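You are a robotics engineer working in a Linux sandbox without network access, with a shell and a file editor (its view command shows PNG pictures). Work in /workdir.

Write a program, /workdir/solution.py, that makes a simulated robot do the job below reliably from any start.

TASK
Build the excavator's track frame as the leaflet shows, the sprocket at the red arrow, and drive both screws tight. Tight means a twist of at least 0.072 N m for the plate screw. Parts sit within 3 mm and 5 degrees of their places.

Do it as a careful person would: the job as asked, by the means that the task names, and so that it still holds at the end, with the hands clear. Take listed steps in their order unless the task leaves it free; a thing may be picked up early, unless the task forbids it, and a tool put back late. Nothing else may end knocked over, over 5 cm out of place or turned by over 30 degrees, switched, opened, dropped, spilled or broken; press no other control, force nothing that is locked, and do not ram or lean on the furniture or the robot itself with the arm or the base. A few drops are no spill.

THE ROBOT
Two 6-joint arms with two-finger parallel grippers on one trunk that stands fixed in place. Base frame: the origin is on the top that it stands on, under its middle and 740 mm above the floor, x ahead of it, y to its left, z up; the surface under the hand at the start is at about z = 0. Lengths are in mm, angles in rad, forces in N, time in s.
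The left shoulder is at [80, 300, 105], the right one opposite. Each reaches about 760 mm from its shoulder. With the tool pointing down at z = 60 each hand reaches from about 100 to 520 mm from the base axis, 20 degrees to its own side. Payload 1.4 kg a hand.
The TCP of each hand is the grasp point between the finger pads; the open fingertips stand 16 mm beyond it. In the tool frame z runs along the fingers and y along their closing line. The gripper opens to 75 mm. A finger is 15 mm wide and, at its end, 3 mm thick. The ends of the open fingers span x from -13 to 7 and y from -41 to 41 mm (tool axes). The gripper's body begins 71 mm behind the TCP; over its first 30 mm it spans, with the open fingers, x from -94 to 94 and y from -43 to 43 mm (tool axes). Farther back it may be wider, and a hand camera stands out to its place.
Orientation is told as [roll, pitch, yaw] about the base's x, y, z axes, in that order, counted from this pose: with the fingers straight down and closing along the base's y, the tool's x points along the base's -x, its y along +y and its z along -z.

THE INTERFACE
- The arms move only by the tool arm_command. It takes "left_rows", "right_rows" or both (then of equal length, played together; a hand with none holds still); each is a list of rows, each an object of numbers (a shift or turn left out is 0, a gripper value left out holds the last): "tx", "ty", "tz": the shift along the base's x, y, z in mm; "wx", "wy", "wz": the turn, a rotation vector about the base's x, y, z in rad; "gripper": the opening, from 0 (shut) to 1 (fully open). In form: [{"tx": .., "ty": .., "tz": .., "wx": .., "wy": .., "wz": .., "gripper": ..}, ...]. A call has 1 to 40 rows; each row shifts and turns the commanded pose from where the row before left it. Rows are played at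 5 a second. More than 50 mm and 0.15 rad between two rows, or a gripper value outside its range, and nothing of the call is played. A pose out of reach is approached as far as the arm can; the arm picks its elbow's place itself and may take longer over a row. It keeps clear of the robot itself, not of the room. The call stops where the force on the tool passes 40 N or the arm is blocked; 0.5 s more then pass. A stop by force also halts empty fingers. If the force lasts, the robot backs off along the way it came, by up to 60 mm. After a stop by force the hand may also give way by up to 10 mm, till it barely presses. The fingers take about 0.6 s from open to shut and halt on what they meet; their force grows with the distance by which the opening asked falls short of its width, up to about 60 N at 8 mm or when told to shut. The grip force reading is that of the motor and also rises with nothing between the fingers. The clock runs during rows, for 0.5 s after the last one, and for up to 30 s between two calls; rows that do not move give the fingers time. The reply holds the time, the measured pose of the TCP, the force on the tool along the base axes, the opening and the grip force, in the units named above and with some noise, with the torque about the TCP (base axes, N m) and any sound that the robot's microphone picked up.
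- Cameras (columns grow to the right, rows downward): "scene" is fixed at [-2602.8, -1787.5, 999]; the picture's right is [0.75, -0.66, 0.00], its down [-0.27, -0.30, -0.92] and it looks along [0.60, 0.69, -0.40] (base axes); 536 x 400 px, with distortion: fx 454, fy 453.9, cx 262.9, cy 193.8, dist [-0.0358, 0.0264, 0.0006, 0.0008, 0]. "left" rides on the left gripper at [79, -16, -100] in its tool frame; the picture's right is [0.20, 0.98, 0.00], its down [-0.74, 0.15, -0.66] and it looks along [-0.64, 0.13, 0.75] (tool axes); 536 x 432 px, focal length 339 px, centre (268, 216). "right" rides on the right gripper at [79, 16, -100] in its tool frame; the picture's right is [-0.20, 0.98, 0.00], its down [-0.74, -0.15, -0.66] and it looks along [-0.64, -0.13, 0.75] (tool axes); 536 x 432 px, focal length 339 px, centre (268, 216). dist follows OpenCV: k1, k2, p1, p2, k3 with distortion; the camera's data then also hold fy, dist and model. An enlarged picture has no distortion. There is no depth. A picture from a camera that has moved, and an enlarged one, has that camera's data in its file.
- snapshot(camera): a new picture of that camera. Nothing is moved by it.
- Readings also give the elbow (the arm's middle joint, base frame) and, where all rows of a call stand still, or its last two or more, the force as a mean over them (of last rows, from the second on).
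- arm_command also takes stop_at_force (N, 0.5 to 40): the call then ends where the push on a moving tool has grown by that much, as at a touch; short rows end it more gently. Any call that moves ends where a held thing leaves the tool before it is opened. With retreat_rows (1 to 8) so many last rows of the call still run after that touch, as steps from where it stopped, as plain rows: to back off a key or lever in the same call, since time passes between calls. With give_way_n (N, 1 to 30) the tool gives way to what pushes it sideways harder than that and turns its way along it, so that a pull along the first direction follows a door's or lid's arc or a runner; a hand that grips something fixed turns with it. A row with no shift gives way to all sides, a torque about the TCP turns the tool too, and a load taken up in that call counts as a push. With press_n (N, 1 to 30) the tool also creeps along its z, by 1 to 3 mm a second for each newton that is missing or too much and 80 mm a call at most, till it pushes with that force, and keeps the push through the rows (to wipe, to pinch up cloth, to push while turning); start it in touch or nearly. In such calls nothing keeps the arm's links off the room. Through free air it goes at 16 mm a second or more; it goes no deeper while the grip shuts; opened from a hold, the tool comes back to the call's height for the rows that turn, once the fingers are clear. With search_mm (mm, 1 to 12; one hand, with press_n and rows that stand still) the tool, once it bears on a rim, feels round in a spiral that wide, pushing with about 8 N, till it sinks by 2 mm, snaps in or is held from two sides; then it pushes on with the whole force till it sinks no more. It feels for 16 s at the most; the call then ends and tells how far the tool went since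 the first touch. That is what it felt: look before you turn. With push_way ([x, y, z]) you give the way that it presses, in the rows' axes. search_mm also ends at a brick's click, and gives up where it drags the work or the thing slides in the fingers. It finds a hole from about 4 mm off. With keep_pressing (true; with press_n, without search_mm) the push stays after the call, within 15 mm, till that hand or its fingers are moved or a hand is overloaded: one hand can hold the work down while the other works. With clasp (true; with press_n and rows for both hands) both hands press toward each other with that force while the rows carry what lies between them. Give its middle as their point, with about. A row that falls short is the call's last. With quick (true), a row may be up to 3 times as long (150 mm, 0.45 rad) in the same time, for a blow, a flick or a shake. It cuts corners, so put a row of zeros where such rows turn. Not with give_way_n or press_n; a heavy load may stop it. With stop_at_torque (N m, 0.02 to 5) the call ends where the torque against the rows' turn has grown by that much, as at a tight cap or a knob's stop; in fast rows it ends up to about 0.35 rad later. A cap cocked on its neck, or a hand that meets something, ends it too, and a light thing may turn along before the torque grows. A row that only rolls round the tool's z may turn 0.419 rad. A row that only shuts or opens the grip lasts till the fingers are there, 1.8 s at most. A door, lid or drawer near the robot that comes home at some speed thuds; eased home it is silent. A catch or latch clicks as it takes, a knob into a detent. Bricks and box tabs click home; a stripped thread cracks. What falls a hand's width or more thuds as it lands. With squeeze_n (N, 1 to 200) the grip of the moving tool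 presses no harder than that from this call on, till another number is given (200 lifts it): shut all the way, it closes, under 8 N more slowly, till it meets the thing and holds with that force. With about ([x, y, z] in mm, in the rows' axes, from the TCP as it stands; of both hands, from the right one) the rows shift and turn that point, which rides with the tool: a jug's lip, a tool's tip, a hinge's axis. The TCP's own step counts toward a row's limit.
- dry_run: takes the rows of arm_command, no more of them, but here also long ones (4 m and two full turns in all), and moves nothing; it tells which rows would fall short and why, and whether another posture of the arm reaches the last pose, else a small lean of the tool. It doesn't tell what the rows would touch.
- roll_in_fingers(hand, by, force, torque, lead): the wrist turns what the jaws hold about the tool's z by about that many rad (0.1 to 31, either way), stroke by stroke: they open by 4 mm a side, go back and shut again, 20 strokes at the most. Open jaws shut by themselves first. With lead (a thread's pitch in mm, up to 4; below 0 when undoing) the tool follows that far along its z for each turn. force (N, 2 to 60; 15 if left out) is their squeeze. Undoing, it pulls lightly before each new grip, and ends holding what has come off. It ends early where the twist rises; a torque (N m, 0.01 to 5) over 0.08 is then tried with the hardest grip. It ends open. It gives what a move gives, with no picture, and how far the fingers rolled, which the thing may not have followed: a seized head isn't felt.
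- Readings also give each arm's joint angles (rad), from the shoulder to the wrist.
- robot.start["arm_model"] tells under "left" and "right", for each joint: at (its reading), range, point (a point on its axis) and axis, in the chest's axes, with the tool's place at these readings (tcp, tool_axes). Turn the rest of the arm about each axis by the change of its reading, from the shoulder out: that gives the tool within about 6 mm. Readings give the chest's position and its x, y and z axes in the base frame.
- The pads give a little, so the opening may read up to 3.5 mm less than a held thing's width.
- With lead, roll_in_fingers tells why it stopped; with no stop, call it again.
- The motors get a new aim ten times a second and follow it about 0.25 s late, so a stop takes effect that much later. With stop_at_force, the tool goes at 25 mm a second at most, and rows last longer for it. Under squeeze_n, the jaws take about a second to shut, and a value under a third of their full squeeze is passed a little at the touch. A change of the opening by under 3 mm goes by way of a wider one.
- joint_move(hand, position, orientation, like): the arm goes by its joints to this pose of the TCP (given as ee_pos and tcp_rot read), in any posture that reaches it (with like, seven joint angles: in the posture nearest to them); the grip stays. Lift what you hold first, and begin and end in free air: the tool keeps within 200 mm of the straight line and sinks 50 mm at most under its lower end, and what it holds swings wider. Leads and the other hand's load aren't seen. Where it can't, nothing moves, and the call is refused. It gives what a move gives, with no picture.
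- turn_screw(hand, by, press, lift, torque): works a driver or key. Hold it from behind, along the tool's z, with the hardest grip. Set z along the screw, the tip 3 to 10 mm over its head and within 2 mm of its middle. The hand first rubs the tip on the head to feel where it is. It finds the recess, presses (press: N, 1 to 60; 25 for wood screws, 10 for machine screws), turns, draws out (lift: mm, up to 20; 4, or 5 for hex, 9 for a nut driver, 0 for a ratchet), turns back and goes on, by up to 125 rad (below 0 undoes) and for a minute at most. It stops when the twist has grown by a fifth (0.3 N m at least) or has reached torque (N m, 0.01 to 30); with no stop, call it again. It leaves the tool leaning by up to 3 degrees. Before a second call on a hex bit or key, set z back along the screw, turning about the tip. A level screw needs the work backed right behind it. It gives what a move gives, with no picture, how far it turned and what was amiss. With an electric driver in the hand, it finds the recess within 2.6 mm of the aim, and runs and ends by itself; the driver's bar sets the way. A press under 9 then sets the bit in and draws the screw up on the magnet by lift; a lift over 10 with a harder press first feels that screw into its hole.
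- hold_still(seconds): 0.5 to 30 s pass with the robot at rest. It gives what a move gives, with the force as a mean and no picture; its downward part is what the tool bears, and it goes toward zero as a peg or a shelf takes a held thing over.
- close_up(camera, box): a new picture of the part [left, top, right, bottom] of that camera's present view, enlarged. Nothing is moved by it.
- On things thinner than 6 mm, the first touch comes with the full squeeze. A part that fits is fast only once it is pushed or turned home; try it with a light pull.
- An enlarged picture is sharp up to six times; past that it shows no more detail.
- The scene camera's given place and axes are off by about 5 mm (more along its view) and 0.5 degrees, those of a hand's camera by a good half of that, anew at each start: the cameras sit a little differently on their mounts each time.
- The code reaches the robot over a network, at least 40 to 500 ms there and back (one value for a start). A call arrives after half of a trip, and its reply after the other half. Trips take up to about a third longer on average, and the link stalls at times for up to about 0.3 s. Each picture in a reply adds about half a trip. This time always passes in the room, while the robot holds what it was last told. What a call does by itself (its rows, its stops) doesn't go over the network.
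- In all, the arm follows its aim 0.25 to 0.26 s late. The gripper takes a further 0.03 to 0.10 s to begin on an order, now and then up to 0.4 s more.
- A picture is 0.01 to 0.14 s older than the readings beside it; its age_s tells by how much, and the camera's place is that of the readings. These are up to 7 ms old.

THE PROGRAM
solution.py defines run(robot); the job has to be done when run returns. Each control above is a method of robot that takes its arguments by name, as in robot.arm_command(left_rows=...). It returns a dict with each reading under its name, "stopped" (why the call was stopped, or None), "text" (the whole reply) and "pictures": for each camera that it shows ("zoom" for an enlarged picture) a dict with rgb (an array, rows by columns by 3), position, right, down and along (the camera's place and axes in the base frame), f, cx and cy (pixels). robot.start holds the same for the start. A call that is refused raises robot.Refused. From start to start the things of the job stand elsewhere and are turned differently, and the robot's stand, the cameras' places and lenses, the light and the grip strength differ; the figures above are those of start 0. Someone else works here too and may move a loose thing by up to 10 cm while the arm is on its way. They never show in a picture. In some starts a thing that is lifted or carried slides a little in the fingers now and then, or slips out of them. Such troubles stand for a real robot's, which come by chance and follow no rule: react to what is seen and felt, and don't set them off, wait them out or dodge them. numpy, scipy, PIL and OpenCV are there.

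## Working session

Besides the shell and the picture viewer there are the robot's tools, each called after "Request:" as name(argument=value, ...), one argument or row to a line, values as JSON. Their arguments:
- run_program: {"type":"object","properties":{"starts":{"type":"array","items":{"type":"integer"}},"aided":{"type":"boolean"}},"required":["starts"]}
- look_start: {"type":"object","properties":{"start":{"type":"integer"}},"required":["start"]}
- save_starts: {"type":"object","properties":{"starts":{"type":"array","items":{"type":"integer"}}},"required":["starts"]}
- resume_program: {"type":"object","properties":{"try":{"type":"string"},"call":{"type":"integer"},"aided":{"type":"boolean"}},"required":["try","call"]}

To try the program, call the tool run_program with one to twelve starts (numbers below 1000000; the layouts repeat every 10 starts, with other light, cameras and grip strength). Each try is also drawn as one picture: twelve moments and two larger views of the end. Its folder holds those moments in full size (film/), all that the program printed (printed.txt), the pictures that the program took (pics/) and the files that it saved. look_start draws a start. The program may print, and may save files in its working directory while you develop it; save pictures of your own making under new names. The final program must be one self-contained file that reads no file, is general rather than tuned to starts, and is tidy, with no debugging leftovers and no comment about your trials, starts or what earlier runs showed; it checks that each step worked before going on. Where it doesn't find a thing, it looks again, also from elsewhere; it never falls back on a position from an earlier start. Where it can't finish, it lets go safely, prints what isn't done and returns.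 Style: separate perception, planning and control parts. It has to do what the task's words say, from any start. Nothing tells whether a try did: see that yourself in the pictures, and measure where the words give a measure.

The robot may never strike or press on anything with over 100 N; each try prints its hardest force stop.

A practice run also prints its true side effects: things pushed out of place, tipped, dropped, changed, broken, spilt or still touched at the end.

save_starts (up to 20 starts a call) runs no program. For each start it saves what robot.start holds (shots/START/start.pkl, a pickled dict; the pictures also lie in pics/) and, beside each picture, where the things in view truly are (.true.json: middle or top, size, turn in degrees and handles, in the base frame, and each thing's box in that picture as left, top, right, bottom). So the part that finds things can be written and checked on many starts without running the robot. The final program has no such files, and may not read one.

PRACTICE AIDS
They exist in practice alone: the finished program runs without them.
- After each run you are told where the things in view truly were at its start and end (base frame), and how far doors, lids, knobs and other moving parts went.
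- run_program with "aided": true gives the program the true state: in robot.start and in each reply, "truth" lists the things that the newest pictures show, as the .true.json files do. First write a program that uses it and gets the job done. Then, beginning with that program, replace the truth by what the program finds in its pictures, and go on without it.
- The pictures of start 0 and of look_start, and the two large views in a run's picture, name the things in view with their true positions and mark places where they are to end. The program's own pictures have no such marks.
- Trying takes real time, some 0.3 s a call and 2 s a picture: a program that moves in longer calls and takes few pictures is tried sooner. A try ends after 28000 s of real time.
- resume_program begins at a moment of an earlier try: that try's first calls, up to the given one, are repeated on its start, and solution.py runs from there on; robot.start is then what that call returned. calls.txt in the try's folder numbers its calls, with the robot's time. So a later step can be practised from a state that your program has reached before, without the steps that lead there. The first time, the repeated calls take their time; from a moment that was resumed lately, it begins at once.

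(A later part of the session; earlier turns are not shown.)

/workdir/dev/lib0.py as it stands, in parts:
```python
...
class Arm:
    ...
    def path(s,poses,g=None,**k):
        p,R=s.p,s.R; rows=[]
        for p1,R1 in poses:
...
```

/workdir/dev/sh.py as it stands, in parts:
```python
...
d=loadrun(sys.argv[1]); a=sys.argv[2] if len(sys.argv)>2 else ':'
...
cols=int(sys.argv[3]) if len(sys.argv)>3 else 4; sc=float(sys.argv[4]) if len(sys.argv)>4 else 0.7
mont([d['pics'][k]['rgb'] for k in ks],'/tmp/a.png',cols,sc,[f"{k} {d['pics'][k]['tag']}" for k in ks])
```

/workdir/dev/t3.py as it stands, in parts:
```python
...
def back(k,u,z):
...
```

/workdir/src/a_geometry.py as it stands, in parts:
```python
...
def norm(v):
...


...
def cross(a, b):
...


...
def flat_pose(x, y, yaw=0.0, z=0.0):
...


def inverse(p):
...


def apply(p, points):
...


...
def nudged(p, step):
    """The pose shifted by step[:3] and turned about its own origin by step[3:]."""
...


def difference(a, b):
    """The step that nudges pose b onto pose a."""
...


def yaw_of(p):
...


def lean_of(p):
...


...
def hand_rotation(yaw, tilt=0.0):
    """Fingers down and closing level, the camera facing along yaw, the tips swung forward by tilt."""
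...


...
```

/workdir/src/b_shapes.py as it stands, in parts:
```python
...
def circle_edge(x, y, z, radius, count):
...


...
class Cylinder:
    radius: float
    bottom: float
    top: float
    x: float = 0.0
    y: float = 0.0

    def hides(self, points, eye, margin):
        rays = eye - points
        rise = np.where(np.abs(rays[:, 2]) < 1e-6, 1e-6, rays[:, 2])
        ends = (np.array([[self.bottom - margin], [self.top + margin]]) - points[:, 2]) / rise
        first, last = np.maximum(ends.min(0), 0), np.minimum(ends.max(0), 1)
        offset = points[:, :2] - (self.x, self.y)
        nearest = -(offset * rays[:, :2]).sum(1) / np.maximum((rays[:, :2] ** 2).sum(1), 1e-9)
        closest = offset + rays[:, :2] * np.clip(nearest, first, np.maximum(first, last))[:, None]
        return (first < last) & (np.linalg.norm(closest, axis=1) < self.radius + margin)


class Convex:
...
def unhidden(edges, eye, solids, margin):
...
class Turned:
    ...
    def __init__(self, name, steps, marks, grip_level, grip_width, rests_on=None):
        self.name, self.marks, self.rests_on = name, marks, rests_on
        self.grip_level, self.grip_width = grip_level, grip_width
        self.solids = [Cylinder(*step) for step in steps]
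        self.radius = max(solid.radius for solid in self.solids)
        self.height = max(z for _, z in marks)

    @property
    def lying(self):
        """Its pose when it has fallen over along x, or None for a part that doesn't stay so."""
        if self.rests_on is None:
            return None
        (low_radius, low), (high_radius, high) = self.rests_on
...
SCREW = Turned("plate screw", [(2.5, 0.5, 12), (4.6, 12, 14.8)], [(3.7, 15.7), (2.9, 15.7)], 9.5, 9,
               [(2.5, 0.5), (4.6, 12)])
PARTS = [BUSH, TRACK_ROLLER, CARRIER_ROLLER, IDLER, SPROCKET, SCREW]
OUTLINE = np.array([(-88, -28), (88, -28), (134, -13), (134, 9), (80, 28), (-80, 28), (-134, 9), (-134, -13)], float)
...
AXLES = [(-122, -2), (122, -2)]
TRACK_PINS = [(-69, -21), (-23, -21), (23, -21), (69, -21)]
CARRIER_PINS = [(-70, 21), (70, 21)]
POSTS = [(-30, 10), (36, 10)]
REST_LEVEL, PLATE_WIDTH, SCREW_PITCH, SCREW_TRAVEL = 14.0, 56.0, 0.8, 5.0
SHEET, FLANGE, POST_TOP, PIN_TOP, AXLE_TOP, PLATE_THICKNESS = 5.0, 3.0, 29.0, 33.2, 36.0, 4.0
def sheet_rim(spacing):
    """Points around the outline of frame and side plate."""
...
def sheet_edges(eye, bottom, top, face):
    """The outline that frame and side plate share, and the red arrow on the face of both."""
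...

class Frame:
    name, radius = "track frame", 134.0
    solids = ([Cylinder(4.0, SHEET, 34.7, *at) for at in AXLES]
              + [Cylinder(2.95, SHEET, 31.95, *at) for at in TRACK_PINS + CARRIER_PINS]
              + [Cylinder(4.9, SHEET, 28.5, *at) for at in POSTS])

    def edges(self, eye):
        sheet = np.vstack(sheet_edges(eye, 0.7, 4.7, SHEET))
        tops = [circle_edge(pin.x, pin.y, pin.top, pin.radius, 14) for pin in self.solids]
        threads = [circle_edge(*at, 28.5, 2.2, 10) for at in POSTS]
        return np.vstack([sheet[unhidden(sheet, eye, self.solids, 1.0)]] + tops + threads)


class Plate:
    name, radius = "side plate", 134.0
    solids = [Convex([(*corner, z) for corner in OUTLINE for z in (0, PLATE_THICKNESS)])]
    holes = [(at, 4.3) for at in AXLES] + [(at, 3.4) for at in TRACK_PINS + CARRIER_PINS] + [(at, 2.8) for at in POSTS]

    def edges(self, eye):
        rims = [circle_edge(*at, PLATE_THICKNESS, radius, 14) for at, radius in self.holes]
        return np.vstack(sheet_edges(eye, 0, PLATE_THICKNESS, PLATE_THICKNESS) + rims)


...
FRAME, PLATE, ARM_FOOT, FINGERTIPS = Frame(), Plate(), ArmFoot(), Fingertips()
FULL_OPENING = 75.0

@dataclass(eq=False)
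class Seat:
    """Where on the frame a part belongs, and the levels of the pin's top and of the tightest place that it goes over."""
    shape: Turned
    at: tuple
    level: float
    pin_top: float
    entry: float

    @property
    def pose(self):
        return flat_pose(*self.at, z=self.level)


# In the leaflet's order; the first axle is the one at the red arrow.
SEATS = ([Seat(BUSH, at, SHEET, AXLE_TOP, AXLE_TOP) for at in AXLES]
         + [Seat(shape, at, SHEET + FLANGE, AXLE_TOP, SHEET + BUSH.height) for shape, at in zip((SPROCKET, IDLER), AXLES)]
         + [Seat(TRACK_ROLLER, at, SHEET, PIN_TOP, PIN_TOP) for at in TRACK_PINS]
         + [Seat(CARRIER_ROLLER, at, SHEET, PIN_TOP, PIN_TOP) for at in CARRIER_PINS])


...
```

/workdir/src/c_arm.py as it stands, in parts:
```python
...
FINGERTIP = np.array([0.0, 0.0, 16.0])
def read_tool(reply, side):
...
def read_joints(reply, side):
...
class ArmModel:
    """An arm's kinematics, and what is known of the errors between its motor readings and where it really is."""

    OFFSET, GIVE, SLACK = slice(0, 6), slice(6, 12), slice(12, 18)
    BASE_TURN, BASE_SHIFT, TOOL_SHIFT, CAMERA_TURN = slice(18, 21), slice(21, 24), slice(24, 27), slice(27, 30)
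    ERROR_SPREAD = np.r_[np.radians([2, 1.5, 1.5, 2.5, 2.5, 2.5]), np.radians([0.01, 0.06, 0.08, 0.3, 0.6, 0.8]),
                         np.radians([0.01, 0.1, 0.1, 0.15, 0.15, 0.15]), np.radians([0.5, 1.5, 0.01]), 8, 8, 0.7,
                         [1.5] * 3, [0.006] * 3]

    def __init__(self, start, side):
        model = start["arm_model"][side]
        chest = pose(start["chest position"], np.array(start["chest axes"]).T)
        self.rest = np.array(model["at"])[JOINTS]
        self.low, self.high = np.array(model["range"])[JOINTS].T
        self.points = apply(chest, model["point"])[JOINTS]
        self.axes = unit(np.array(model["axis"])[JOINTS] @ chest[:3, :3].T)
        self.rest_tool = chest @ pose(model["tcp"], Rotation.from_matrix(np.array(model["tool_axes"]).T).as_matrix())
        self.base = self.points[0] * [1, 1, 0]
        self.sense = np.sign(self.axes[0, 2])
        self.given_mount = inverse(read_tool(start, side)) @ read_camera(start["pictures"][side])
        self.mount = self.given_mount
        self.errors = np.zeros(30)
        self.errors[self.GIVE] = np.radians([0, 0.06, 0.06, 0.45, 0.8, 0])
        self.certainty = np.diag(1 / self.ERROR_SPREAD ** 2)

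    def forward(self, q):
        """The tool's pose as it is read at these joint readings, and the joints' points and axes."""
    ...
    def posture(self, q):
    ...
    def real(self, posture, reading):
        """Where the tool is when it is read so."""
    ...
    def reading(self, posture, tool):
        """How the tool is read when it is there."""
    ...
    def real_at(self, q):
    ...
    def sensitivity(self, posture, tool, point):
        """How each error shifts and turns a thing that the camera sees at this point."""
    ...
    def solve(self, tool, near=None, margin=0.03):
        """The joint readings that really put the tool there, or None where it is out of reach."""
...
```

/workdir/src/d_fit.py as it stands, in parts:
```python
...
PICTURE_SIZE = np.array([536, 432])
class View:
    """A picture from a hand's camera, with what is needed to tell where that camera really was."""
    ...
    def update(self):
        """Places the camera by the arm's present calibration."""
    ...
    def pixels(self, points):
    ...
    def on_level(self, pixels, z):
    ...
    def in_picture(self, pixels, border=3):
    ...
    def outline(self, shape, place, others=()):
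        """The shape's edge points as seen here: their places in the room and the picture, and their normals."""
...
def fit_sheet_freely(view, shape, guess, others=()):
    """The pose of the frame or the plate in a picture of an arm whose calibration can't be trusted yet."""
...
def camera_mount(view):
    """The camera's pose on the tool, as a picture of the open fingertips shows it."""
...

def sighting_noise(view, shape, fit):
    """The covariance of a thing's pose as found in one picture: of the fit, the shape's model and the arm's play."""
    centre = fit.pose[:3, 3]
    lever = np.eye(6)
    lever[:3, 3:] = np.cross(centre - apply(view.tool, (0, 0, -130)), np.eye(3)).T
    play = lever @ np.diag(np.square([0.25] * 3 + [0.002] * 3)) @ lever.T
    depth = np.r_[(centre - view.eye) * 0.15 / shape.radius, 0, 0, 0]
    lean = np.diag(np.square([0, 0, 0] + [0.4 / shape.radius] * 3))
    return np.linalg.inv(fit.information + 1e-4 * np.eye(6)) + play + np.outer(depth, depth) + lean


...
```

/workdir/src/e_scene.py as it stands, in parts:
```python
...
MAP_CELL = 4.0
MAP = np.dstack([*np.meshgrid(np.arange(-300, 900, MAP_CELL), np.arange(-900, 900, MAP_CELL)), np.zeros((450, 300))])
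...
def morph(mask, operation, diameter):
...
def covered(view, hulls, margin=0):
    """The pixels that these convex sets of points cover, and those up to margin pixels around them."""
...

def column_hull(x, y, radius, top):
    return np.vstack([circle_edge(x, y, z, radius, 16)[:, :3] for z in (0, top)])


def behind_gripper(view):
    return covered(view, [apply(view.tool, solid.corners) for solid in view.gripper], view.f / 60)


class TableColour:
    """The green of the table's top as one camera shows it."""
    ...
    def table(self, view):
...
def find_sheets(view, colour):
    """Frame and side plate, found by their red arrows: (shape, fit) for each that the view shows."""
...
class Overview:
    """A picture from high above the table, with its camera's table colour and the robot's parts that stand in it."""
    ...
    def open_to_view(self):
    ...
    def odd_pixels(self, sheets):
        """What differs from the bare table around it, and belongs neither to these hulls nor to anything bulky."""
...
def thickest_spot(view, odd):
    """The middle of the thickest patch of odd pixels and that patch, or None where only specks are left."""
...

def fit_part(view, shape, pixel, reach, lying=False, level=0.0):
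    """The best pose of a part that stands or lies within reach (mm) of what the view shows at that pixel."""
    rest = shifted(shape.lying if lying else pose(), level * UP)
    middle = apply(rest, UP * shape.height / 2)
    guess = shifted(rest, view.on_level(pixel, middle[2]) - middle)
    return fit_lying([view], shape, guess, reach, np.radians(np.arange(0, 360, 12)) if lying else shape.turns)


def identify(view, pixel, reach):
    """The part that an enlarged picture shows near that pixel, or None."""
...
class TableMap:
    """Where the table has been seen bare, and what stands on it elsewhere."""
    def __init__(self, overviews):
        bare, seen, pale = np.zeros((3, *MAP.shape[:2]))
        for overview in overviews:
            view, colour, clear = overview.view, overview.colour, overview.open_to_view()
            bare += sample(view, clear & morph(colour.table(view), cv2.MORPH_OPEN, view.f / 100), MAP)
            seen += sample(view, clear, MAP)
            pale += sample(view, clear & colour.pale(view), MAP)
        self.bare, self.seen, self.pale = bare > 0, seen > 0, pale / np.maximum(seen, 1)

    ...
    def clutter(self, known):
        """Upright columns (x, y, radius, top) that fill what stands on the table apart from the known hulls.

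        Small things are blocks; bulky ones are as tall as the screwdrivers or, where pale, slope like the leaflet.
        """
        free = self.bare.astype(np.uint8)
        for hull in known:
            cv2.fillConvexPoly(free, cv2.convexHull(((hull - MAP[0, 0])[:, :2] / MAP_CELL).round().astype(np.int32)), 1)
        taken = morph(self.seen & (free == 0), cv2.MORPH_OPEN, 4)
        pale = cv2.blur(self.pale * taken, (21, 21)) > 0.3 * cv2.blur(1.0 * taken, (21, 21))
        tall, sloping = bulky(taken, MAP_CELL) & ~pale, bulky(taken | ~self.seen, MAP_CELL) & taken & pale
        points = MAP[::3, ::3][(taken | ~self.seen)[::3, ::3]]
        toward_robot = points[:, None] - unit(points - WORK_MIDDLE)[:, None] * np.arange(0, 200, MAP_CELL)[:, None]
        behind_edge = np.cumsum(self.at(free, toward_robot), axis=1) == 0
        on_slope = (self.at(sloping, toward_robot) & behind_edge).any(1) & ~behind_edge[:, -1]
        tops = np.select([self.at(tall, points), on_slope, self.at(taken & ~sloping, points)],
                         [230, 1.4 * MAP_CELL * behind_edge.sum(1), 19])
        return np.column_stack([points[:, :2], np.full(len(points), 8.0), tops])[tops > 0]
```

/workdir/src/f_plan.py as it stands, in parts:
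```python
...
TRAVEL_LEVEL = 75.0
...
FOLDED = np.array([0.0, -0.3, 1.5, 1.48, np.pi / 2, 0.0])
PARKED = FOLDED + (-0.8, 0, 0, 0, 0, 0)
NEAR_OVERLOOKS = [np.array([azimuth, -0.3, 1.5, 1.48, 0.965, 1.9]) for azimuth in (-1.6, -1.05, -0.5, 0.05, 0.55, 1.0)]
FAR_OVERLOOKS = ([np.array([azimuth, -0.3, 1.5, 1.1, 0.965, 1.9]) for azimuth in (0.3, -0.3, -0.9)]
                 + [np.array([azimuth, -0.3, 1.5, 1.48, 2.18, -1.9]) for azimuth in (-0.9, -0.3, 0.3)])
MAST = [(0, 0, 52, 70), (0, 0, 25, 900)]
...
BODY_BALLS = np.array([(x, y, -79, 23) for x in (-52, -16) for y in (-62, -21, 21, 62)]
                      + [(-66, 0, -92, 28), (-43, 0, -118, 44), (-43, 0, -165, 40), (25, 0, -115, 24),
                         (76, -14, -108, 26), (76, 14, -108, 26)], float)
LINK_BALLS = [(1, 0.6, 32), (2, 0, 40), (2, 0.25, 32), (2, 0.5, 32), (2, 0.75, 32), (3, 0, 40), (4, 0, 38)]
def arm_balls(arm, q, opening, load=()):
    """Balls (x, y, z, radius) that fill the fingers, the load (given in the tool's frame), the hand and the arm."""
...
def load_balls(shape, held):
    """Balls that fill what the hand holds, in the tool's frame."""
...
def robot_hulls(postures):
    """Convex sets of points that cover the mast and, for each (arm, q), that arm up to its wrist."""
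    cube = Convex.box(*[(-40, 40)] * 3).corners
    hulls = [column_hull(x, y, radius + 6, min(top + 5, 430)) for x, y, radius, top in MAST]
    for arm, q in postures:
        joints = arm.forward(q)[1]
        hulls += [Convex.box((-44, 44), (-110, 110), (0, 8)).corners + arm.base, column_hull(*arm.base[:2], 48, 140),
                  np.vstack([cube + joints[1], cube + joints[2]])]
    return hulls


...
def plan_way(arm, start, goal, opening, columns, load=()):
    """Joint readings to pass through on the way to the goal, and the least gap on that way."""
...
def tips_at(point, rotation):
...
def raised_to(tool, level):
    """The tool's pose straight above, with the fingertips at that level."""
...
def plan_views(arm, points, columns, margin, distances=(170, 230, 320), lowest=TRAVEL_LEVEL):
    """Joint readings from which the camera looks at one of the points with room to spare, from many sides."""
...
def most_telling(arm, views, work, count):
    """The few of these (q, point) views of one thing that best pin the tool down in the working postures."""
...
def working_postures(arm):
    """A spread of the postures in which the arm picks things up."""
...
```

View /tmp/a.png

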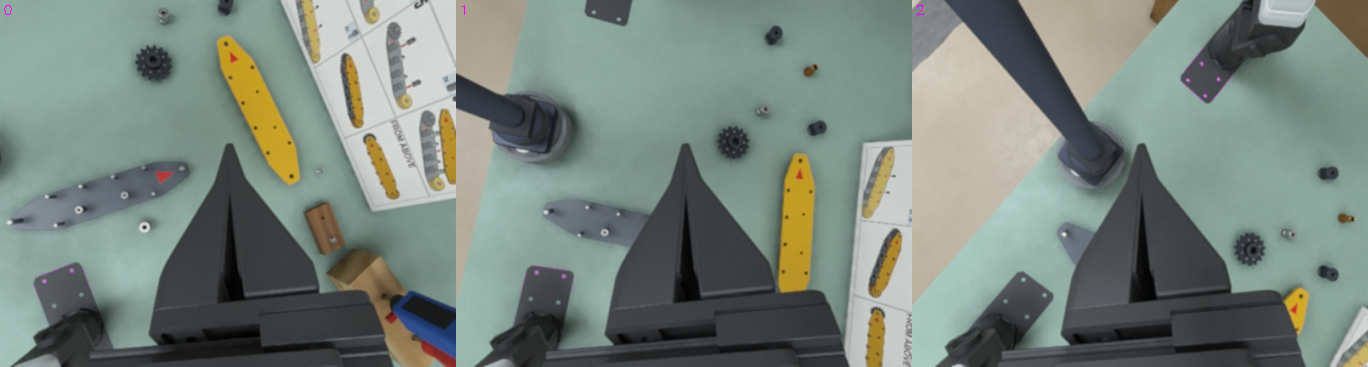

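```bash
cd /workdir/src; python - <<'E'
s=open('d_fit.py').read()
i=s.index('def sighting_noise')
s=s[:i]+'''class Sighting:
    """A thing's pose relative to the camera of one picture, and how sure that is."""

    def __init__(self, view, thing, fit):
        self.view, self.thing = view, thing
        self.relative = inverse(view.camera) @ fit.pose
        centre, size = fit.pose[:3, 3], thing.shape.radius
        lever = np.eye(6)
        lever[:3, 3:] = np.cross(centre - apply(view.tool, (0, 0, -130)), np.eye(3)).T
        play = lever @ np.diag(np.square([0.25] * 3 + [0.002] * 3)) @ lever.T
        depth = np.r_[(centre - view.eye) * 0.15 / size, 0, 0, 0]
        lean = np.diag(np.square([0, 0, 0] + [0.4 / size] * 3))
        noise = np.linalg.inv(fit.information + 1e-4 * np.eye(6)) + play + np.outer(depth, depth) + lean
        self.whiten = np.linalg.inv(np.linalg.cholesky(noise))


def learn(arm, sightings, unmeasured):
    """Calibrates the arm by its sightings, and with it measures where the unmeasured things lie on their levels.

    Returns for each sighting how many standard deviations of it stay unexplained.
    """
    count, level_moves = len(arm.errors), np.eye(6)[:, [0, 1, 5]]
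    prior = np.diag(np.r_[1 / arm.ERROR_SPREAD ** 2, [1e-6] * 3 * len(unmeasured)])
    for attempt in range(7):
        normal, gradient, unexplained = prior.copy(), prior[:, :count] @ (arm.USUAL_ERRORS - arm.errors), []
        for sighting in sightings:
            view = sighting.view
            view.update()
            seen = view.camera @ sighting.relative
            miss = sighting.whiten @ difference(sighting.thing.pose, seen)
            jacobian = sighting.whiten @ np.hstack([arm.sensitivity(view.posture, view.tool, seen[:3, 3])]
                                                   + [-level_moves * (thing is sighting.thing) for thing in unmeasured])
            unexplained.append(norm(miss) / 6 ** 0.5)
            weight = 1 / (1 + (unexplained[-1] / 2.5) ** 2) if attempt > 1 else 1.0
            normal += weight * jacobian.T @ jacobian
            gradient += weight * jacobian.T @ miss
        step = np.linalg.solve(normal, gradient)
        arm.errors = arm.errors + step[:count]
        for thing, move in zip(unmeasured, step[count:].reshape(-1, 3)):
            thing.pose = nudged(thing.pose, level_moves @ move)
    arm.certainty = np.linalg.inv(np.linalg.inv(normal)[:count, :count])
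    return np.array(unexplained)
'''
open('d_fit.py','w').write(s)

s=open('c_arm.py').read()
s=s.replace('''                         [1.5] * 3, [0.006] * 3]
''','''                         [1.5] * 3, [0.006] * 3]
    USUAL_ERRORS = np.r_[np.zeros(6), np.radians([0, 0.06, 0.06, 0.45, 0.8, 0]), np.zeros(18)]
''').replace('''        self.errors = np.zeros(30)
        self.errors[self.GIVE] = np.radians([0, 0.06, 0.06, 0.45, 0.8, 0])
''','''        self.errors = self.USUAL_ERRORS
''')
open('c_arm.py','w').write(s)

s=open('b_shapes.py').read()
i=s.index('class Frame:'); j=s.index('class Plate:')
s=s[:i]+'''def sheet_hull(top, margin=0.0):
    return np.vstack([np.column_stack([OUTLINE + np.sign(OUTLINE) * margin, np.full(len(OUTLINE), z)]) for z in (0, top)])


class Frame:
    """The track frame, with the parts on it that hide some of its edges."""
    name, radius = "track frame", 134.0
    pins = ([Cylinder(4.0, SHEET, 34.7, *at) for at in AXLES]
            + [Cylinder(2.95, SHEET, 31.95, *at) for at in TRACK_PINS + CARRIER_PINS]
            + [Cylinder(4.9, SHEET, 28.5, *at) for at in POSTS])

    def __init__(self, seats=()):
        self.parts = [Cylinder(seat.shape.radius, seat.level, seat.level + seat.shape.height, *seat.at) for seat in seats]
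        self.solids = self.pins + self.parts
        self.hull = np.vstack([sheet_hull(SHEET)] + [solid.hull for solid in self.solids])

    def edges(self, eye):
        sheet = np.vstack(sheet_edges(eye, 0.7, 4.7, SHEET))
        tops = np.vstack([circle_edge(pin.x, pin.y, pin.top, pin.radius, 14) for pin in self.pins]
                         + [circle_edge(*at, 28.5, 2.2, 10) for at in POSTS])
        return np.vstack([sheet[unhidden(sheet, eye, self.solids, 1.0)], tops[unhidden(tops, eye, self.parts, 0.3)]])


'''+s[j:]
s=s.replace('''    solids = [Convex([(*corner, z) for corner in OUTLINE for z in (0, PLATE_THICKNESS)])]
''','''    hull = sheet_hull(PLATE_THICKNESS)
    solids = [Convex(hull)]
''')
s=s.replace("def sheet_hull(top, margin=0.0):\n    return np.vstack([np.column_stack([OUTLINE + np.sign(OUTLINE) * margin, np.full(len(OUTLINE), z)]) for z in (0, top)])","def sheet_hull(top):\n    return np.array([(*corner, z) for corner in OUTLINE for z in (0, top)])")
s=s.replace('''    y: float = 0.0

''','''    y: float = 0.0

    @property
    def hull(self):
        return np.vstack([circle_edge(self.x, self.y, z, self.radius, 16)[:, :3] for z in (self.bottom, self.top)])

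''')
s=s.replace('''        self.height = max(z for _, z in marks)

''','''        self.height = max(z for _, z in marks)

    @property
    def hull(self):
        return Cylinder(self.radius, 0, self.height).hull

''')
s=s.replace('''# In the leaflet's order;''','''@dataclass(eq=False)
class Thing:
    shape: object
    pose: np.ndarray

    @property
    def hull(self):
        return apply(self.pose, self.shape.hull)

    @property
    def middle(self):
        return self.hull.mean(0)

    @property
    def lies(self):
        """Whether it has fallen over."""
        return lean_of(self.pose) > 0.7


# In the leaflet's order;''')
open('b_shapes.py','w').write(s)

s=open('e_scene.py').read()
i=s.index('@dataclass(eq=False)\nclass Thing'); j=s.index('def fit_part')
s=s[:i]+s[j:]
i=s.index('def column_hull'); j=s.index('def behind_gripper')
s=s[:i]+s[j:]
s=s.replace('''        """Upright columns (x, y, radius, top) that fill what stands on the table apart from the known hulls.''','''        """Upright columns (x, y, radius, top) that fill what stands on the table apart from the known hulls.''')
s=s.replace('''        free = self.bare.astype(np.uint8)
        for hull in known:
            cv2.fillConvexPoly(free, cv2.convexHull(((hull - MAP[0, 0])[:, :2] / MAP_CELL).round().astype(np.int32)), 1)
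        taken = morph(self.seen & (free == 0), cv2.MORPH_OPEN, 4)''','''        free = np.zeros(self.bare.shape, np.uint8)
        for hull in known:
            cv2.fillConvexPoly(free, cv2.convexHull(((hull - MAP[0, 0])[:, :2] / MAP_CELL).round().astype(np.int32)), 1)
        free = self.bare | morph(free, cv2.MORPH_DILATE, 24 / MAP_CELL)
        taken = morph(self.seen & ~free, cv2.MORPH_OPEN, 3)''')
s=s.replace("view, colour, clear = overview.view, overview.colour, overview.open_to_view()","view, colour, clear = overview.view, overview.colour, overview.open_to_view()\n            view.update()")
s=s.replace("view, colour, clear = overview.view, overview.colour, overview.open_to_view()\n            view.update()","overview.view.update()\n            view, colour, clear = overview.view, overview.colour, overview.open_to_view()")
open('e_scene.py','w').write(s)

s=open('f_plan.py').read()
s=s.replace("hulls = [column_hull(x, y, radius + 6, min(top + 5, 430)) for x, y, radius, top in MAST]","hulls = [Cylinder(radius + 6, 0, min(top + 5, 430)).hull for _, _, radius, top in MAST]")
s=s.replace("column_hull(*arm.base[:2], 48, 140)","Cylinder(48, 0, 140).hull + arm.base")
open('f_plan.py','w').write(s)
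E
cat > g_hand.py <<'E'
from f_plan import *
# ======================================================================================================
# Control: one hand
# ======================================================================================================

ROW_KEYS = ("tx", "ty", "tz", "wx", "wy", "wz")
STILL = np.zeros(6)
SINK = np.array([0.0, 0.0, -1.0, 0.0, 0.0, 0.0])


class Setback(Exception):
    """A step did not work out."""


class Hand:
    """Moves one arm in the room's true coordinates, and takes its pictures.

    load is the thing between its fingers, with its pose in the tool's frame.
    """

    def __init__(self, robot, side):
        self.robot, self.side = robot, side
        self.arm = ArmModel(robot.start, side)
        self.focal = robot.start["pictures"][side]["f"]
        self.load = None
        self.take(robot.start)
        self.arm.mount = camera_mount(View(robot.start["pictures"][side], self.arm, self.q, self.opening))

    def take(self, reply):
        self.q = read_joints(reply, self.side)
        self.read = read_tool(reply, self.side)
        self.opening = reply[self.side + "_opening"]
        self.push = reply[self.side + "_contact_force"][2]
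        self.twist = reply[self.side + "_torque"][2]

    @property
    def tool(self):
        return self.arm.real(self.arm.posture(self.q), self.read)

    @property
    def point(self):
        """The point of the tool that is steered: the foot of its load, else its fingertips."""
        return self.load.pose[:3, 3] if self.load else FINGERTIP

    @property
    def carried(self):
        """The load's pose in the room."""
        return self.tool @ self.load.pose

    def play(self, steps, opening=None, **options):
        """Plays rows of shifts and turns; returns whether the stop on torque that was asked for came."""
        rows = [dict(zip(ROW_KEYS, map(float, step))) for step in steps]
        if opening is not None:
            rows[0]["gripper"] = float(np.clip(opening / FULL_OPENING, 0, 1))
        for first in range(0, len(rows), 40):
            reply = self.robot.arm_command(**{self.side + "_rows": rows[first:first + 40]}, **options)
            self.take(reply)
            if reply["stopped"] and "stop_at_torque" in options and "torque" in reply["stopped"]:
                return True
            if reply["stopped"]:
                raise Setback(f"the {self.side} arm stopped: {reply['stopped']}")
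        return False

    def swing(self, way, opening=None):
        """Goes through these joint readings with all joints moving evenly."""
        readings = [self.read]
        for start, goal in zip([self.q] + way, way):
            samples = [self.arm.forward(q)[0] for q in np.linspace(start, goal, 9)]
            steps = np.array([difference(b, a) for a, b in zip(samples, samples[1:])])
            longest = np.maximum(np.linalg.norm(steps[:, :3], axis=1) / 40, np.linalg.norm(steps[:, 3:], axis=1) / 0.12)
            readings += [self.arm.forward(q)[0] for q in np.linspace(start, goal, int(8 * longest.max()) + 2)[1:]]
        self.play([difference(b, a) for a, b in zip(readings, readings[1:])] + [STILL] * 2, opening)

    def reading_for(self, tool, near=None):
        q = self.arm.solve(tool, self.q if near is None else near, margin=-0.1)
        return self.arm.reading(self.arm.posture(self.q if q is None else q), tool)

    def line(self, tool, stride=20.0):
        """Goes to a pose in a straight line, by stride mm a row."""
        whole = difference(self.reading_for(tool), self.read)
        count = int(max(norm(whole[:3]) / stride, norm(whole[3:]) / min(0.12, 0.01 * stride))) + 1
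        self.play([whole / count] * count)

    def rise(self, level=TRAVEL_LEVEL, stride=10.0):
        """Lifts the fingertips straight up to that level."""
        if apply(self.tool, FINGERTIP)[2] < level - 3:
            self.line(raised_to(self.tool, level), stride)

    def twirl(self, point, first, last, step=0.14, opening=None, **options):
        """Turns the upright hand, with its fingertips at that point, from one yaw to another."""
        readings, q = [], self.q
        for yaw in np.linspace(first, last, int(abs(last - first) / step) + 2):
            tool = tips_at(point, hand_rotation(yaw))
            solved = self.arm.solve(tool, q, margin=-0.1)
            q = q if solved is None else solved
            readings.append(self.arm.reading(self.arm.posture(q), tool))
        return self.play([difference(b, a) for a, b in zip(readings, readings[1:])], opening, **options)

    def miss(self, tool):
        """How far the steered point is from where that pose has it."""
        return apply(tool, self.point) - apply(self.tool, self.point)

    def settle(self, tool, within=0.4, tries=8):
        """Works against friction and sag until the steered point is where that pose has it."""
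        target = self.reading_for(tool)
        for _ in range(tries):
            step, off = difference(target, self.read), norm(self.miss(tool))
            if off < within and norm(step[3:]) < 0.008 * max(1.0, within):
                break
            self.play([step * (0.8 if off > 2 else 0.6)])

    def go(self, tool, stride, within):
        self.line(tool, stride)
        self.settle(tool, within)

    def lower(self, tool, stride=3.0, lean=6.0):
        """Sinks straight down to a pose in short steps, steering by the readings.

        It gives up once lean mm of commanded way have brought it no deeper, and takes that push back.
        Returns the height that is left.
        """
        target, pushed = self.reading_for(tool), 0.0
        while (left := -self.miss(tool)[2]) > 0.4:
            if pushed > lean:
                self.play([-0.7 * pushed * SINK])
                break
            step = 0.7 * difference(target, self.read)
            step[:2] = np.clip(step[:2], -1.5, 1.5)
            step[2] = -min(max(0.8 * left, 0.8), stride)
            self.play([step])
            pushed = max(0.0, pushed - step[2] - 1.3 * (left + self.miss(tool)[2]))
        return left

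    def touch_down(self, way):
        """Sinks by a millimetre at a time, for at most that way, until the hand bears lightly on something."""
        pushed = 0.0
        for _ in range(way):
            before = self.read[2, 3]
            self.play([SINK])
            pushed = max(0.0, pushed + 1 - 1.3 * (before - self.read[2, 3]))
            if pushed > 3.5 or pushed > 1.5 and self.push > 6:
                return True
        return False

    def grip(self, squeeze):
        self.play([STILL], 0, squeeze_n=squeeze)

    def open(self, opening):
        self.load = None
        self.play([STILL], opening)

    def rest(self):
        self.take(self.robot.hold_still(seconds=0.5))

    def enlarged(self, low, high):
        return self.robot.close_up(camera=self.side, box=[float(n) for n in (*low, *high)])["pictures"]["zoom"]

    def view_of(self, picture):
        view = View(picture, self.arm, self.q, self.opening)
        self.read = view.reading
        return view

    def look(self, point=None, width=None):
        """A picture; given a point of the room, one that shows about width mm around it."""
        local = None if point is None else apply(inverse(self.tool @ self.arm.camera_on_tool), point)
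        zoom = 1 if point is None else min(6.0, PICTURE_SIZE[1] * local[2] / self.focal / width)
        if zoom < 1.05:
            return self.view_of(self.robot.snapshot(camera=self.side)["pictures"][self.side])
        half = PICTURE_SIZE / zoom / 2
        middle = np.clip(local[:2] / local[2] * self.focal + PICTURE_SIZE / 2, half, PICTURE_SIZE - half)
        return self.view_of(self.enlarged(middle - half, middle + half))

    def look_sharply(self):
        """The camera's whole view in twice the detail."""
        half = PICTURE_SIZE / 2
        tiles = [[self.enlarged(half * (x, y), half * (x + 1, y + 1)) for x in (0, 1)] for y in (0, 1)]
        return self.view_of(dict(tiles[0][0], rgb=np.vstack([np.hstack([tile["rgb"] for tile in row]) for row in tiles])))
E
cat > h_bench.py <<'E'
from g_hand import *
# ======================================================================================================
# Control: getting about over the bench and keeping track of what stands on it
# ======================================================================================================


class Bench:
    """What is known of the things on the table."""

    def __init__(self):
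        self.frame = self.plate = self.rest = self.map = None
        self.loose, self.filled, self.screwed, self.plate_on = [], [], [], False
        self.overviews, self.accounted, self.mistaken = [], [], []
        self.clutter = np.zeros((0, 4))

    @property
    def sheets(self):
        return [sheet for sheet in (self.frame, self.plate) if sheet]

    def lacking(self, held):
        """The shapes of which too few are known, with these in the hands."""
        needed = [seat.shape for seat in SEATS if seat not in self.filled] + [SCREW] * (len(POSTS) - len(self.screwed))
        known = [thing.shape for thing in self.loose + held]
        return [shape for shape in PARTS if known.count(shape) < needed.count(shape)]

    def remap(self):
        self.accounted += [thing.hull for thing in self.loose + self.sheets]
        self.map = TableMap(self.overviews)
        self.clutter = self.map.clutter(self.accounted)

    def columns(self, without=None, plate=True):
        """All that stands on the table as upright columns, except for the one at the given point."""
        columns = [(*thing.middle[:2], np.linalg.norm((thing.hull - thing.middle)[:, :2], axis=1).max(), thing.hull[:, 2].max())
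                   for thing in self.loose]
        if self.frame:
            columns += [(*apply(self.frame.pose, (pin.x, pin.y, 0))[:2], pin.radius, pin.top + 1) for pin in self.frame.shape.solids]
            columns += [(*apply(self.frame.pose, (*post, 0))[:2], SCREW.radius, 42) for post in self.screwed]
            columns += [(x, y, 4, SHEET) for x, y, _ in apply(self.frame.pose, sheet_rim(10) * (0.97, 0.86, 1))]
        if self.plate and plate:
            columns += [(x, y, 10, z + PLATE_THICKNESS) for x, y, z in apply(self.plate.pose, sheet_rim(12) * (0.93, 0.64, 1))]
        if self.rest is not None:
            columns += [(*apply(self.rest, (x, 0, 0))[:2], 21, REST_LEVEL) for x in range(-45, 46, 15)]
        columns = np.reshape(columns, (-1, 4))
        if without is not None:
            columns = columns[np.linalg.norm(columns[:, :2] - without[:2], axis=1) > 3]
        return np.vstack([columns, self.clutter, MAST])

    def free_spots(self, radius):
        """Points of the bare table that have this much room around them."""
        roomy = morph(self.map.bare, cv2.MORPH_ERODE, 2 * radius / MAP_CELL)
        points, columns = MAP[::6, ::6][roomy[::6, ::6]], self.columns()
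        gaps = np.hypot(points[:, :1] - columns[:, 0], points[:, 1:2] - columns[:, 1]) - columns[:, 2]
        return points[gaps.min(1) > radius]


class Scout:
    """Takes the arms from place to place, calibrates them and finds things."""

    def __init__(self, robot):
        self.hands = [Hand(robot, "right"), Hand(robot, "left")]
        self.bench = Bench()
        self.colours = {}

    @property
    def ready(self):
        """The hands that have been calibrated."""
        return [hand for hand in self.hands if hand in self.colours]

    def columns(self, hand, without=None, plate=True):
        """What is in this hand's way while the other one is parked."""
        other = self.hands[hand is self.hands[0]].arm
        balls = arm_balls(other, PARKED, 0)[-len(BODY_BALLS) - len(LINK_BALLS):]
        bases = [(*each.arm.base[:2], 45, 130) for each in self.hands]
        return np.vstack([self.bench.columns(without, plate), bases, balls[:, [0, 1, 3, 2]] + np.outer(balls[:, 3], (0, 0, 0, 1))])

    def unfold(self):
        for hand in self.hands:
            hand.swing([np.r_[hand.q[0], FOLDED[1:]], PARKED], 0)

    def travel(self, hand, q, opening=None):
        for other in self.hands:
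            if other is not hand and np.abs(other.q - PARKED).max() > 0.1:
                self.swing(other, PARKED)
        self.swing(hand, q, opening)

    def swing(self, hand, q, opening=None):
        if q is None:
            raise Setback(f"the {hand.side} arm doesn't reach there")
        load = load_balls(hand.load.shape, hand.load.pose) if hand.load else ()
        opening = None if hand.load else opening
        way, gap = plan_way(hand.arm, hand.q, q, max(hand.opening, opening or 0), self.columns(hand), load)
        print('   way', len(way), round(gap))
        hand.swing(way, opening)

    def overlook(self, hand, q, sharply=False):
        """A picture from high above, and the hulls of the robot in it."""
        self.travel(hand, q, 0)
        hand.rest()
        return hand.look_sharply() if sharply else hand.look(), robot_hulls([(each.arm, each.q) for each in self.hands])

    def prepare(self, hand):
        """Shows a hand the table and calibrates its arm by the arms' feet, the frame and the side plate."""
        bench, sightings, unmeasured = self.bench, [], []
        pictures = [self.overlook(hand, q) for q in NEAR_OVERLOOKS]
        colour = TableColour([view for view, _ in pictures])
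        for view, _ in pictures:
            sightings += self.landmarks(view, colour, unmeasured)
        for q in FAR_OVERLOOKS:
            if not (bench.frame and (bench.plate or bench.rest is not None)):
                pictures.append(self.overlook(hand, q))
                sightings += self.landmarks(pictures[-1][0], colour, unmeasured)
        print('rough', learn(hand.arm, sightings, unmeasured), [s.pose[:3, 3] for s in bench.sheets])
        bench.overviews += [Overview(view, colour, hulls) for view, hulls in pictures]
        bench.remap()
        for sheet, count in zip(bench.sheets[bench.plate_on:], (8, 5) if unmeasured else (5, 5)):
            points = [apply(sheet.pose, (x, 0, 5)) for x in (0, -50, 50, 20, -20)]
            views = plan_views(hand.arm, points, self.columns(hand), 35)
            for q, point in most_telling(hand.arm, views, working_postures(hand.arm), count):
                self.travel(hand, q, 0)
                hand.rest()
                view = hand.look(point, 240)
                fit = fit_sheet_freely(view, sheet.shape, sheet.pose)
                if fit.share > 0.7:
                    sightings.append(Sighting(view, sheet, fit))
            print('calib', len(views), learn(hand.arm, sightings, unmeasured), sheet.pose[:3, 3], np.degrees(hand.arm.errors[:21]), hand.arm.errors[21:27])
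        bench.remap()
        self.colours[hand] = colour

    def landmarks(self, view, colour, unmeasured):
        """The sightings in a picture from above; sheets that are found for the first time join the unmeasured."""
        bench, sightings = self.bench, []
        for shape, fit in find_sheets(view, colour) if not bench.filled else []:
            name, level = ("frame", 0.0) if shape is FRAME else ("plate", REST_LEVEL)
            if getattr(bench, name) is None:
                setattr(bench, name, Thing(shape, flat_pose(*fit.pose[:2, 3], yaw_of(fit.pose), level)))
                unmeasured.append(getattr(bench, name))
            if norm(difference(fit.pose, getattr(bench, name).pose) * (1, 1, 0, 0, 0, 300)) < 90:
                sightings.append(Sighting(view, getattr(bench, name), fit))
        for thing in [Thing(ARM_FOOT, pose(hand.arm.base)) for hand in self.hands] + bench.sheets[-1:] * bool(bench.filled):
            if len(view.outline(thing.shape, thing.pose)[0]) > 30:
                fit = fit_sheet_freely(view, thing.shape, thing.pose)
                if fit.share > 0.85 and fit.count > 30:
                    sightings.append(Sighting(view, thing, fit))
        return sightings

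    def scan(self, hand, q):
        """Brings what is known of the loose parts up to date with what is seen from there."""
        bench = self.bench
        view, hulls = self.overlook(hand, q, sharply=True)
        overview = Overview(view, self.colours[hand], hulls)
        bench.overviews.append(overview)
        scale = view.eye[2] / view.f
        sheets = [sheet.hull for sheet in bench.sheets]
        odd, clear = overview.odd_pixels(sheets), overview.open_to_view() & ~covered(view, sheets, 3 / scale)
        for thing in list(bench.loose):
            there = covered(view, [thing.hull])
            if there.any() and clear[there].all() and view.in_picture(view.pixels(thing.hull)).all() and not odd[there].any():
                print('   gone', thing.shape.name, thing.middle)
                bench.loose.remove(thing)
        odd &= ~covered(view, [thing.hull for thing in bench.loose] + bench.mistaken, 6 / scale)
        while spot := thickest_spot(view, odd):
            pixel, patch = spot
            odd_point = view.on_level(pixel, 10)
            thing = None
            if min(each.arm.radius(odd_point) for each in self.hands) < 680:
                close = hand.look(odd_point, 100)
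                thing = identify(close, close.pixels(odd_point), 8 + 0.6 * scale * patch.sum() ** 0.5)
            print('   spot', odd_point, round(patch.sum() * scale ** 2), thing and (thing.shape.name, thing.pose[:3, 3], thing.lies))
            if thing and all(norm(thing.middle - other.middle) > 8 for other in bench.loose):
                bench.loose.append(thing)
                explained = covered(view, [thing.hull], 6 / scale)
                patch = explained if (explained & patch).any() else patch
            odd &= ~patch

    def take_stock(self, near=None):
        """Looks over the table until all parts that are still needed are known, beginning near that point."""
        def distance(hand, q):
            return 0 if near is None else norm((hand.arm.real_at(q)[:3, 3] - near)[:2])

        def lacking():
            return self.bench.lacking([hand.load for hand in self.hands if hand.load])

        for hand in sorted(self.hands, key=lambda hand: near is not None and (hand not in self.ready, hand.arm.radius(near))):
            for overlooks in (NEAR_OVERLOOKS[::-1], FAR_OVERLOOKS[::-1]):
                for q in sorted(overlooks, key=lambda q: distance(hand, q)):
                    if lacking():
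                        if hand not in self.ready:
                            self.prepare(hand)
                        self.scan(hand, q)
        self.bench.remap()
        return lacking()
E
cat > /workdir/dev/dv.py <<'E'
import sys; sys.path[:0]=['/workdir/src','/workdir/dev']
try: from i_job import *
except ModuleNotFoundError: from h_bench import *
import pickle,time
np.set_printoptions(suppress=True,precision=2,linewidth=200)
LOG=[]; TRACE=[]
_view_of=Hand.view_of
def _vo(self,picture):
    v=_view_of(self,picture); LOG.append(dict(tag=sys._getframe(2).f_code.co_name,side=self.side,rgb=cv2.imencode('.png',v.rgb)[1],f=v.f,centre=v.centre,read_tool=v.reading,q=self.q.copy(),opening=v.opening,errors=self.arm.errors.copy(),mount=self.arm.mount,truth=getattr(self.robot,'truth',None),t=getattr(self,'time',0),load=self.load and (self.load.shape.name,self.load.pose.copy()))); print(f'[{len(LOG)-1}]',end=''); return v
Hand.view_of=_vo
_take=Hand.take
def take(self,reply):
    extra=[l for l in reply['text'].split('\n') if not l.startswith(('left_','right_','chest','time')) and 'joints allow' not in l and 'of its own' not in l and l!='taken']
    if extra or reply['stopped']: print('  !',self.side,reply['time'],reply['stopped'],extra)
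    self.time=reply['time']; self.F=np.array(reply[self.side+'_contact_force']); self.G=reply[self.side+'_grasp_force']
    return _take(self,reply)
Hand.take=take
class Spy:
    def __init__(s,robot): s._r=robot; s.start=robot.start; s.Refused=robot.Refused; s.truth=robot.start.get('truth'); s.n=0
    def __getattr__(s,k):
        f=getattr(s._r,k)
        def g(**kw):
            o=f(**kw); s.n+=1
            if o.get('truth'): s.truth=o['truth']
            return o
        return g
_play=Hand.play
def play(self,steps,opening=None,**o):
    a=self.tool
    try: return _play(self,steps,opening,**o)
    finally: TRACE.append(dict(by=sys._getframe(1).f_code.co_name,side=self.side,t=self.time,n=getattr(self.robot,'n',0),pic=len(LOG),cmd=np.sum(steps,0),did=difference(self.tool,a),tip=apply(self.tool,FINGERTIP),pt=apply(self.tool,self.point),F=self.F,G=self.G,tw=self.twist,op=self.opening,q=self.q,tool=self.tool))
Hand.play=play
def save(robot,**k): pickle.dump(dict(start=robot.start,pics=LOG,trace=TRACE,**k),open('log.pkl','wb'))
def true(robot,name,near=None):
    ts=[t for t in robot.truth if t['name']==name]
    if near is not None: ts.sort(key=lambda t:norm(np.array(t['centre'][:2])-near[:2]))
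    return ts[0] if ts else None
def tpose(t): return flat_pose(t['centre'][0],t['centre'][1],np.radians(t['yaw']),t['foot_top_z'][0])
def rgb_of(p): return p['rgb'] if p['rgb'].ndim==3 else cv2.imdecode(p['rgb'],1)
def view_of(d,k,arm=None):
    p=d['pics'][k]
    if arm is None:
        arm=ArmModel(d['start'],p['side']); arm.mount=p['mount']; arm.errors=p['errors']
    cam=p['read_tool']@arm.given_mount
    return View(dict(rgb=rgb_of(p),f=p['f'],cx=p['centre'][0]+.5,cy=p['centre'][1]+.5,position=cam[:3,3],right=cam[:3,0],down=cam[:3,1],along=cam[:3,2]),arm,p['q'],p['opening'])
def tipped(start,side):
    arm=ArmModel(start,side); arm.mount=camera_mount(View(start['pictures'][side],arm,read_joints(start,side),75)); return arm
def loadrun(r):
    import glob
    return pickle.load(open(glob.glob(f'/workdir/runs/{r}*/log.pkl')[0],'rb'))
def overlay(v,things,k=1,others=()):
    im=cv2.resize(v.rgb,None,fx=k,fy=k,interpolation=cv2.INTER_CUBIC)
    for (s,p),c in zip(things,itertools.cycle([(0,255,0),(255,0,255),(0,255,255),(255,60,0)])):
        for u in v.outline(s,p,others)[1]: cv2.circle(im,tuple(np.round((u+0.5)*k-0.5).astype(int)),0 if k<2 else 1,c,-1)
    return im
def true_columns(layout,skip=()):
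    C=[(0,0,52,70),(0,0,25,900),(60,300,45,130),(60,-300,45,130)]
    for t in layout:
        if 'size' not in t or t['name'] in ('plate rest','track frame') or any(t is s for s in skip): continue
        T=tpose(t); a,b,h=t['size']; top=t['foot_top_z'][1]
        if a<60: C.append((*t['centre'][:2],a/2*(1.3 if 'electric' in t['name'] else 1),top)); continue
        for x in np.arange(-a/2+8,a/2,16):
            for y in np.arange(-b/2+8,b/2,16):
                p=apply(T,(x,y,0)); C.append((p[0],p[1],10,min(top,(y+b/2+8)*1.4) if 'leaflet' in t['name'] else top))
    return np.array(C,float)
LAY=pickle.load(open('/workdir/dev/layouts.pkl','rb'))
SH={s.name:s for s in PARTS}
NAMED={**SH,'PLATE':PLATE,'FRAME':FRAME,**{f'seat{i}':s for i,s in enumerate(SEATS)}}
class _P(pickle.Pickler):
    def persistent_id(s,o):
        if isinstance(o,Spy): return 'robot'
        for k,v in NAMED.items():
            if o is v: return k
    def reducer_override(s,o):
        if isinstance(o,View): return _mkview,(cv2.imencode('.png',o.rgb)[1],{k:v for k,v in o.__dict__.items() if k not in ('rgb','lab','edge_field')})
        return NotImplemented
def _mkview(png,d):
    v=View.__new__(View); v.__dict__.update(d); v.rgb=cv2.imdecode(png,1); return v
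def checkpoint(robot,J,name):
    with open(f'ck_{name}.pkl','wb') as f: _P(f).dump(J)
    print('checkpoint',name,robot.n)
def restore(robot,path):
    class U(pickle.Unpickler):
        def persistent_load(s,k): return robot if k=='robot' else NAMED[k]
    return U(open('/workdir/runs/'+path,'rb')).load()
E
cd ../dev; sed -i "s/d\['pics'\]\[k\]\['rgb'\] for k in ks/cv2.resize(rgb_of(d['pics'][k]),(536,432),interpolation=cv2.INTER_AREA) for k in ks/" sh.py; mv ../src/h_job.py src_old/; cat > /workdir/solution.py <<'E'
import sys; sys.path.insert(0,'/workdir/dev')
from dv import *
def run(robot):
    robot=Spy(robot); t=time.time()
    try:
        S=Scout(robot); S.unfold(); S.prepare(S.hands[0]); print('real',time.time()-t)
        print('lacking',[s.name for s in S.take_stock()]); print('real',time.time()-t,robot.n,S.hands[0].time)
        checkpoint(robot,S,'stock')
    finally: save(robot)
E
python -c "import dv"
```

```text
(no output)
```

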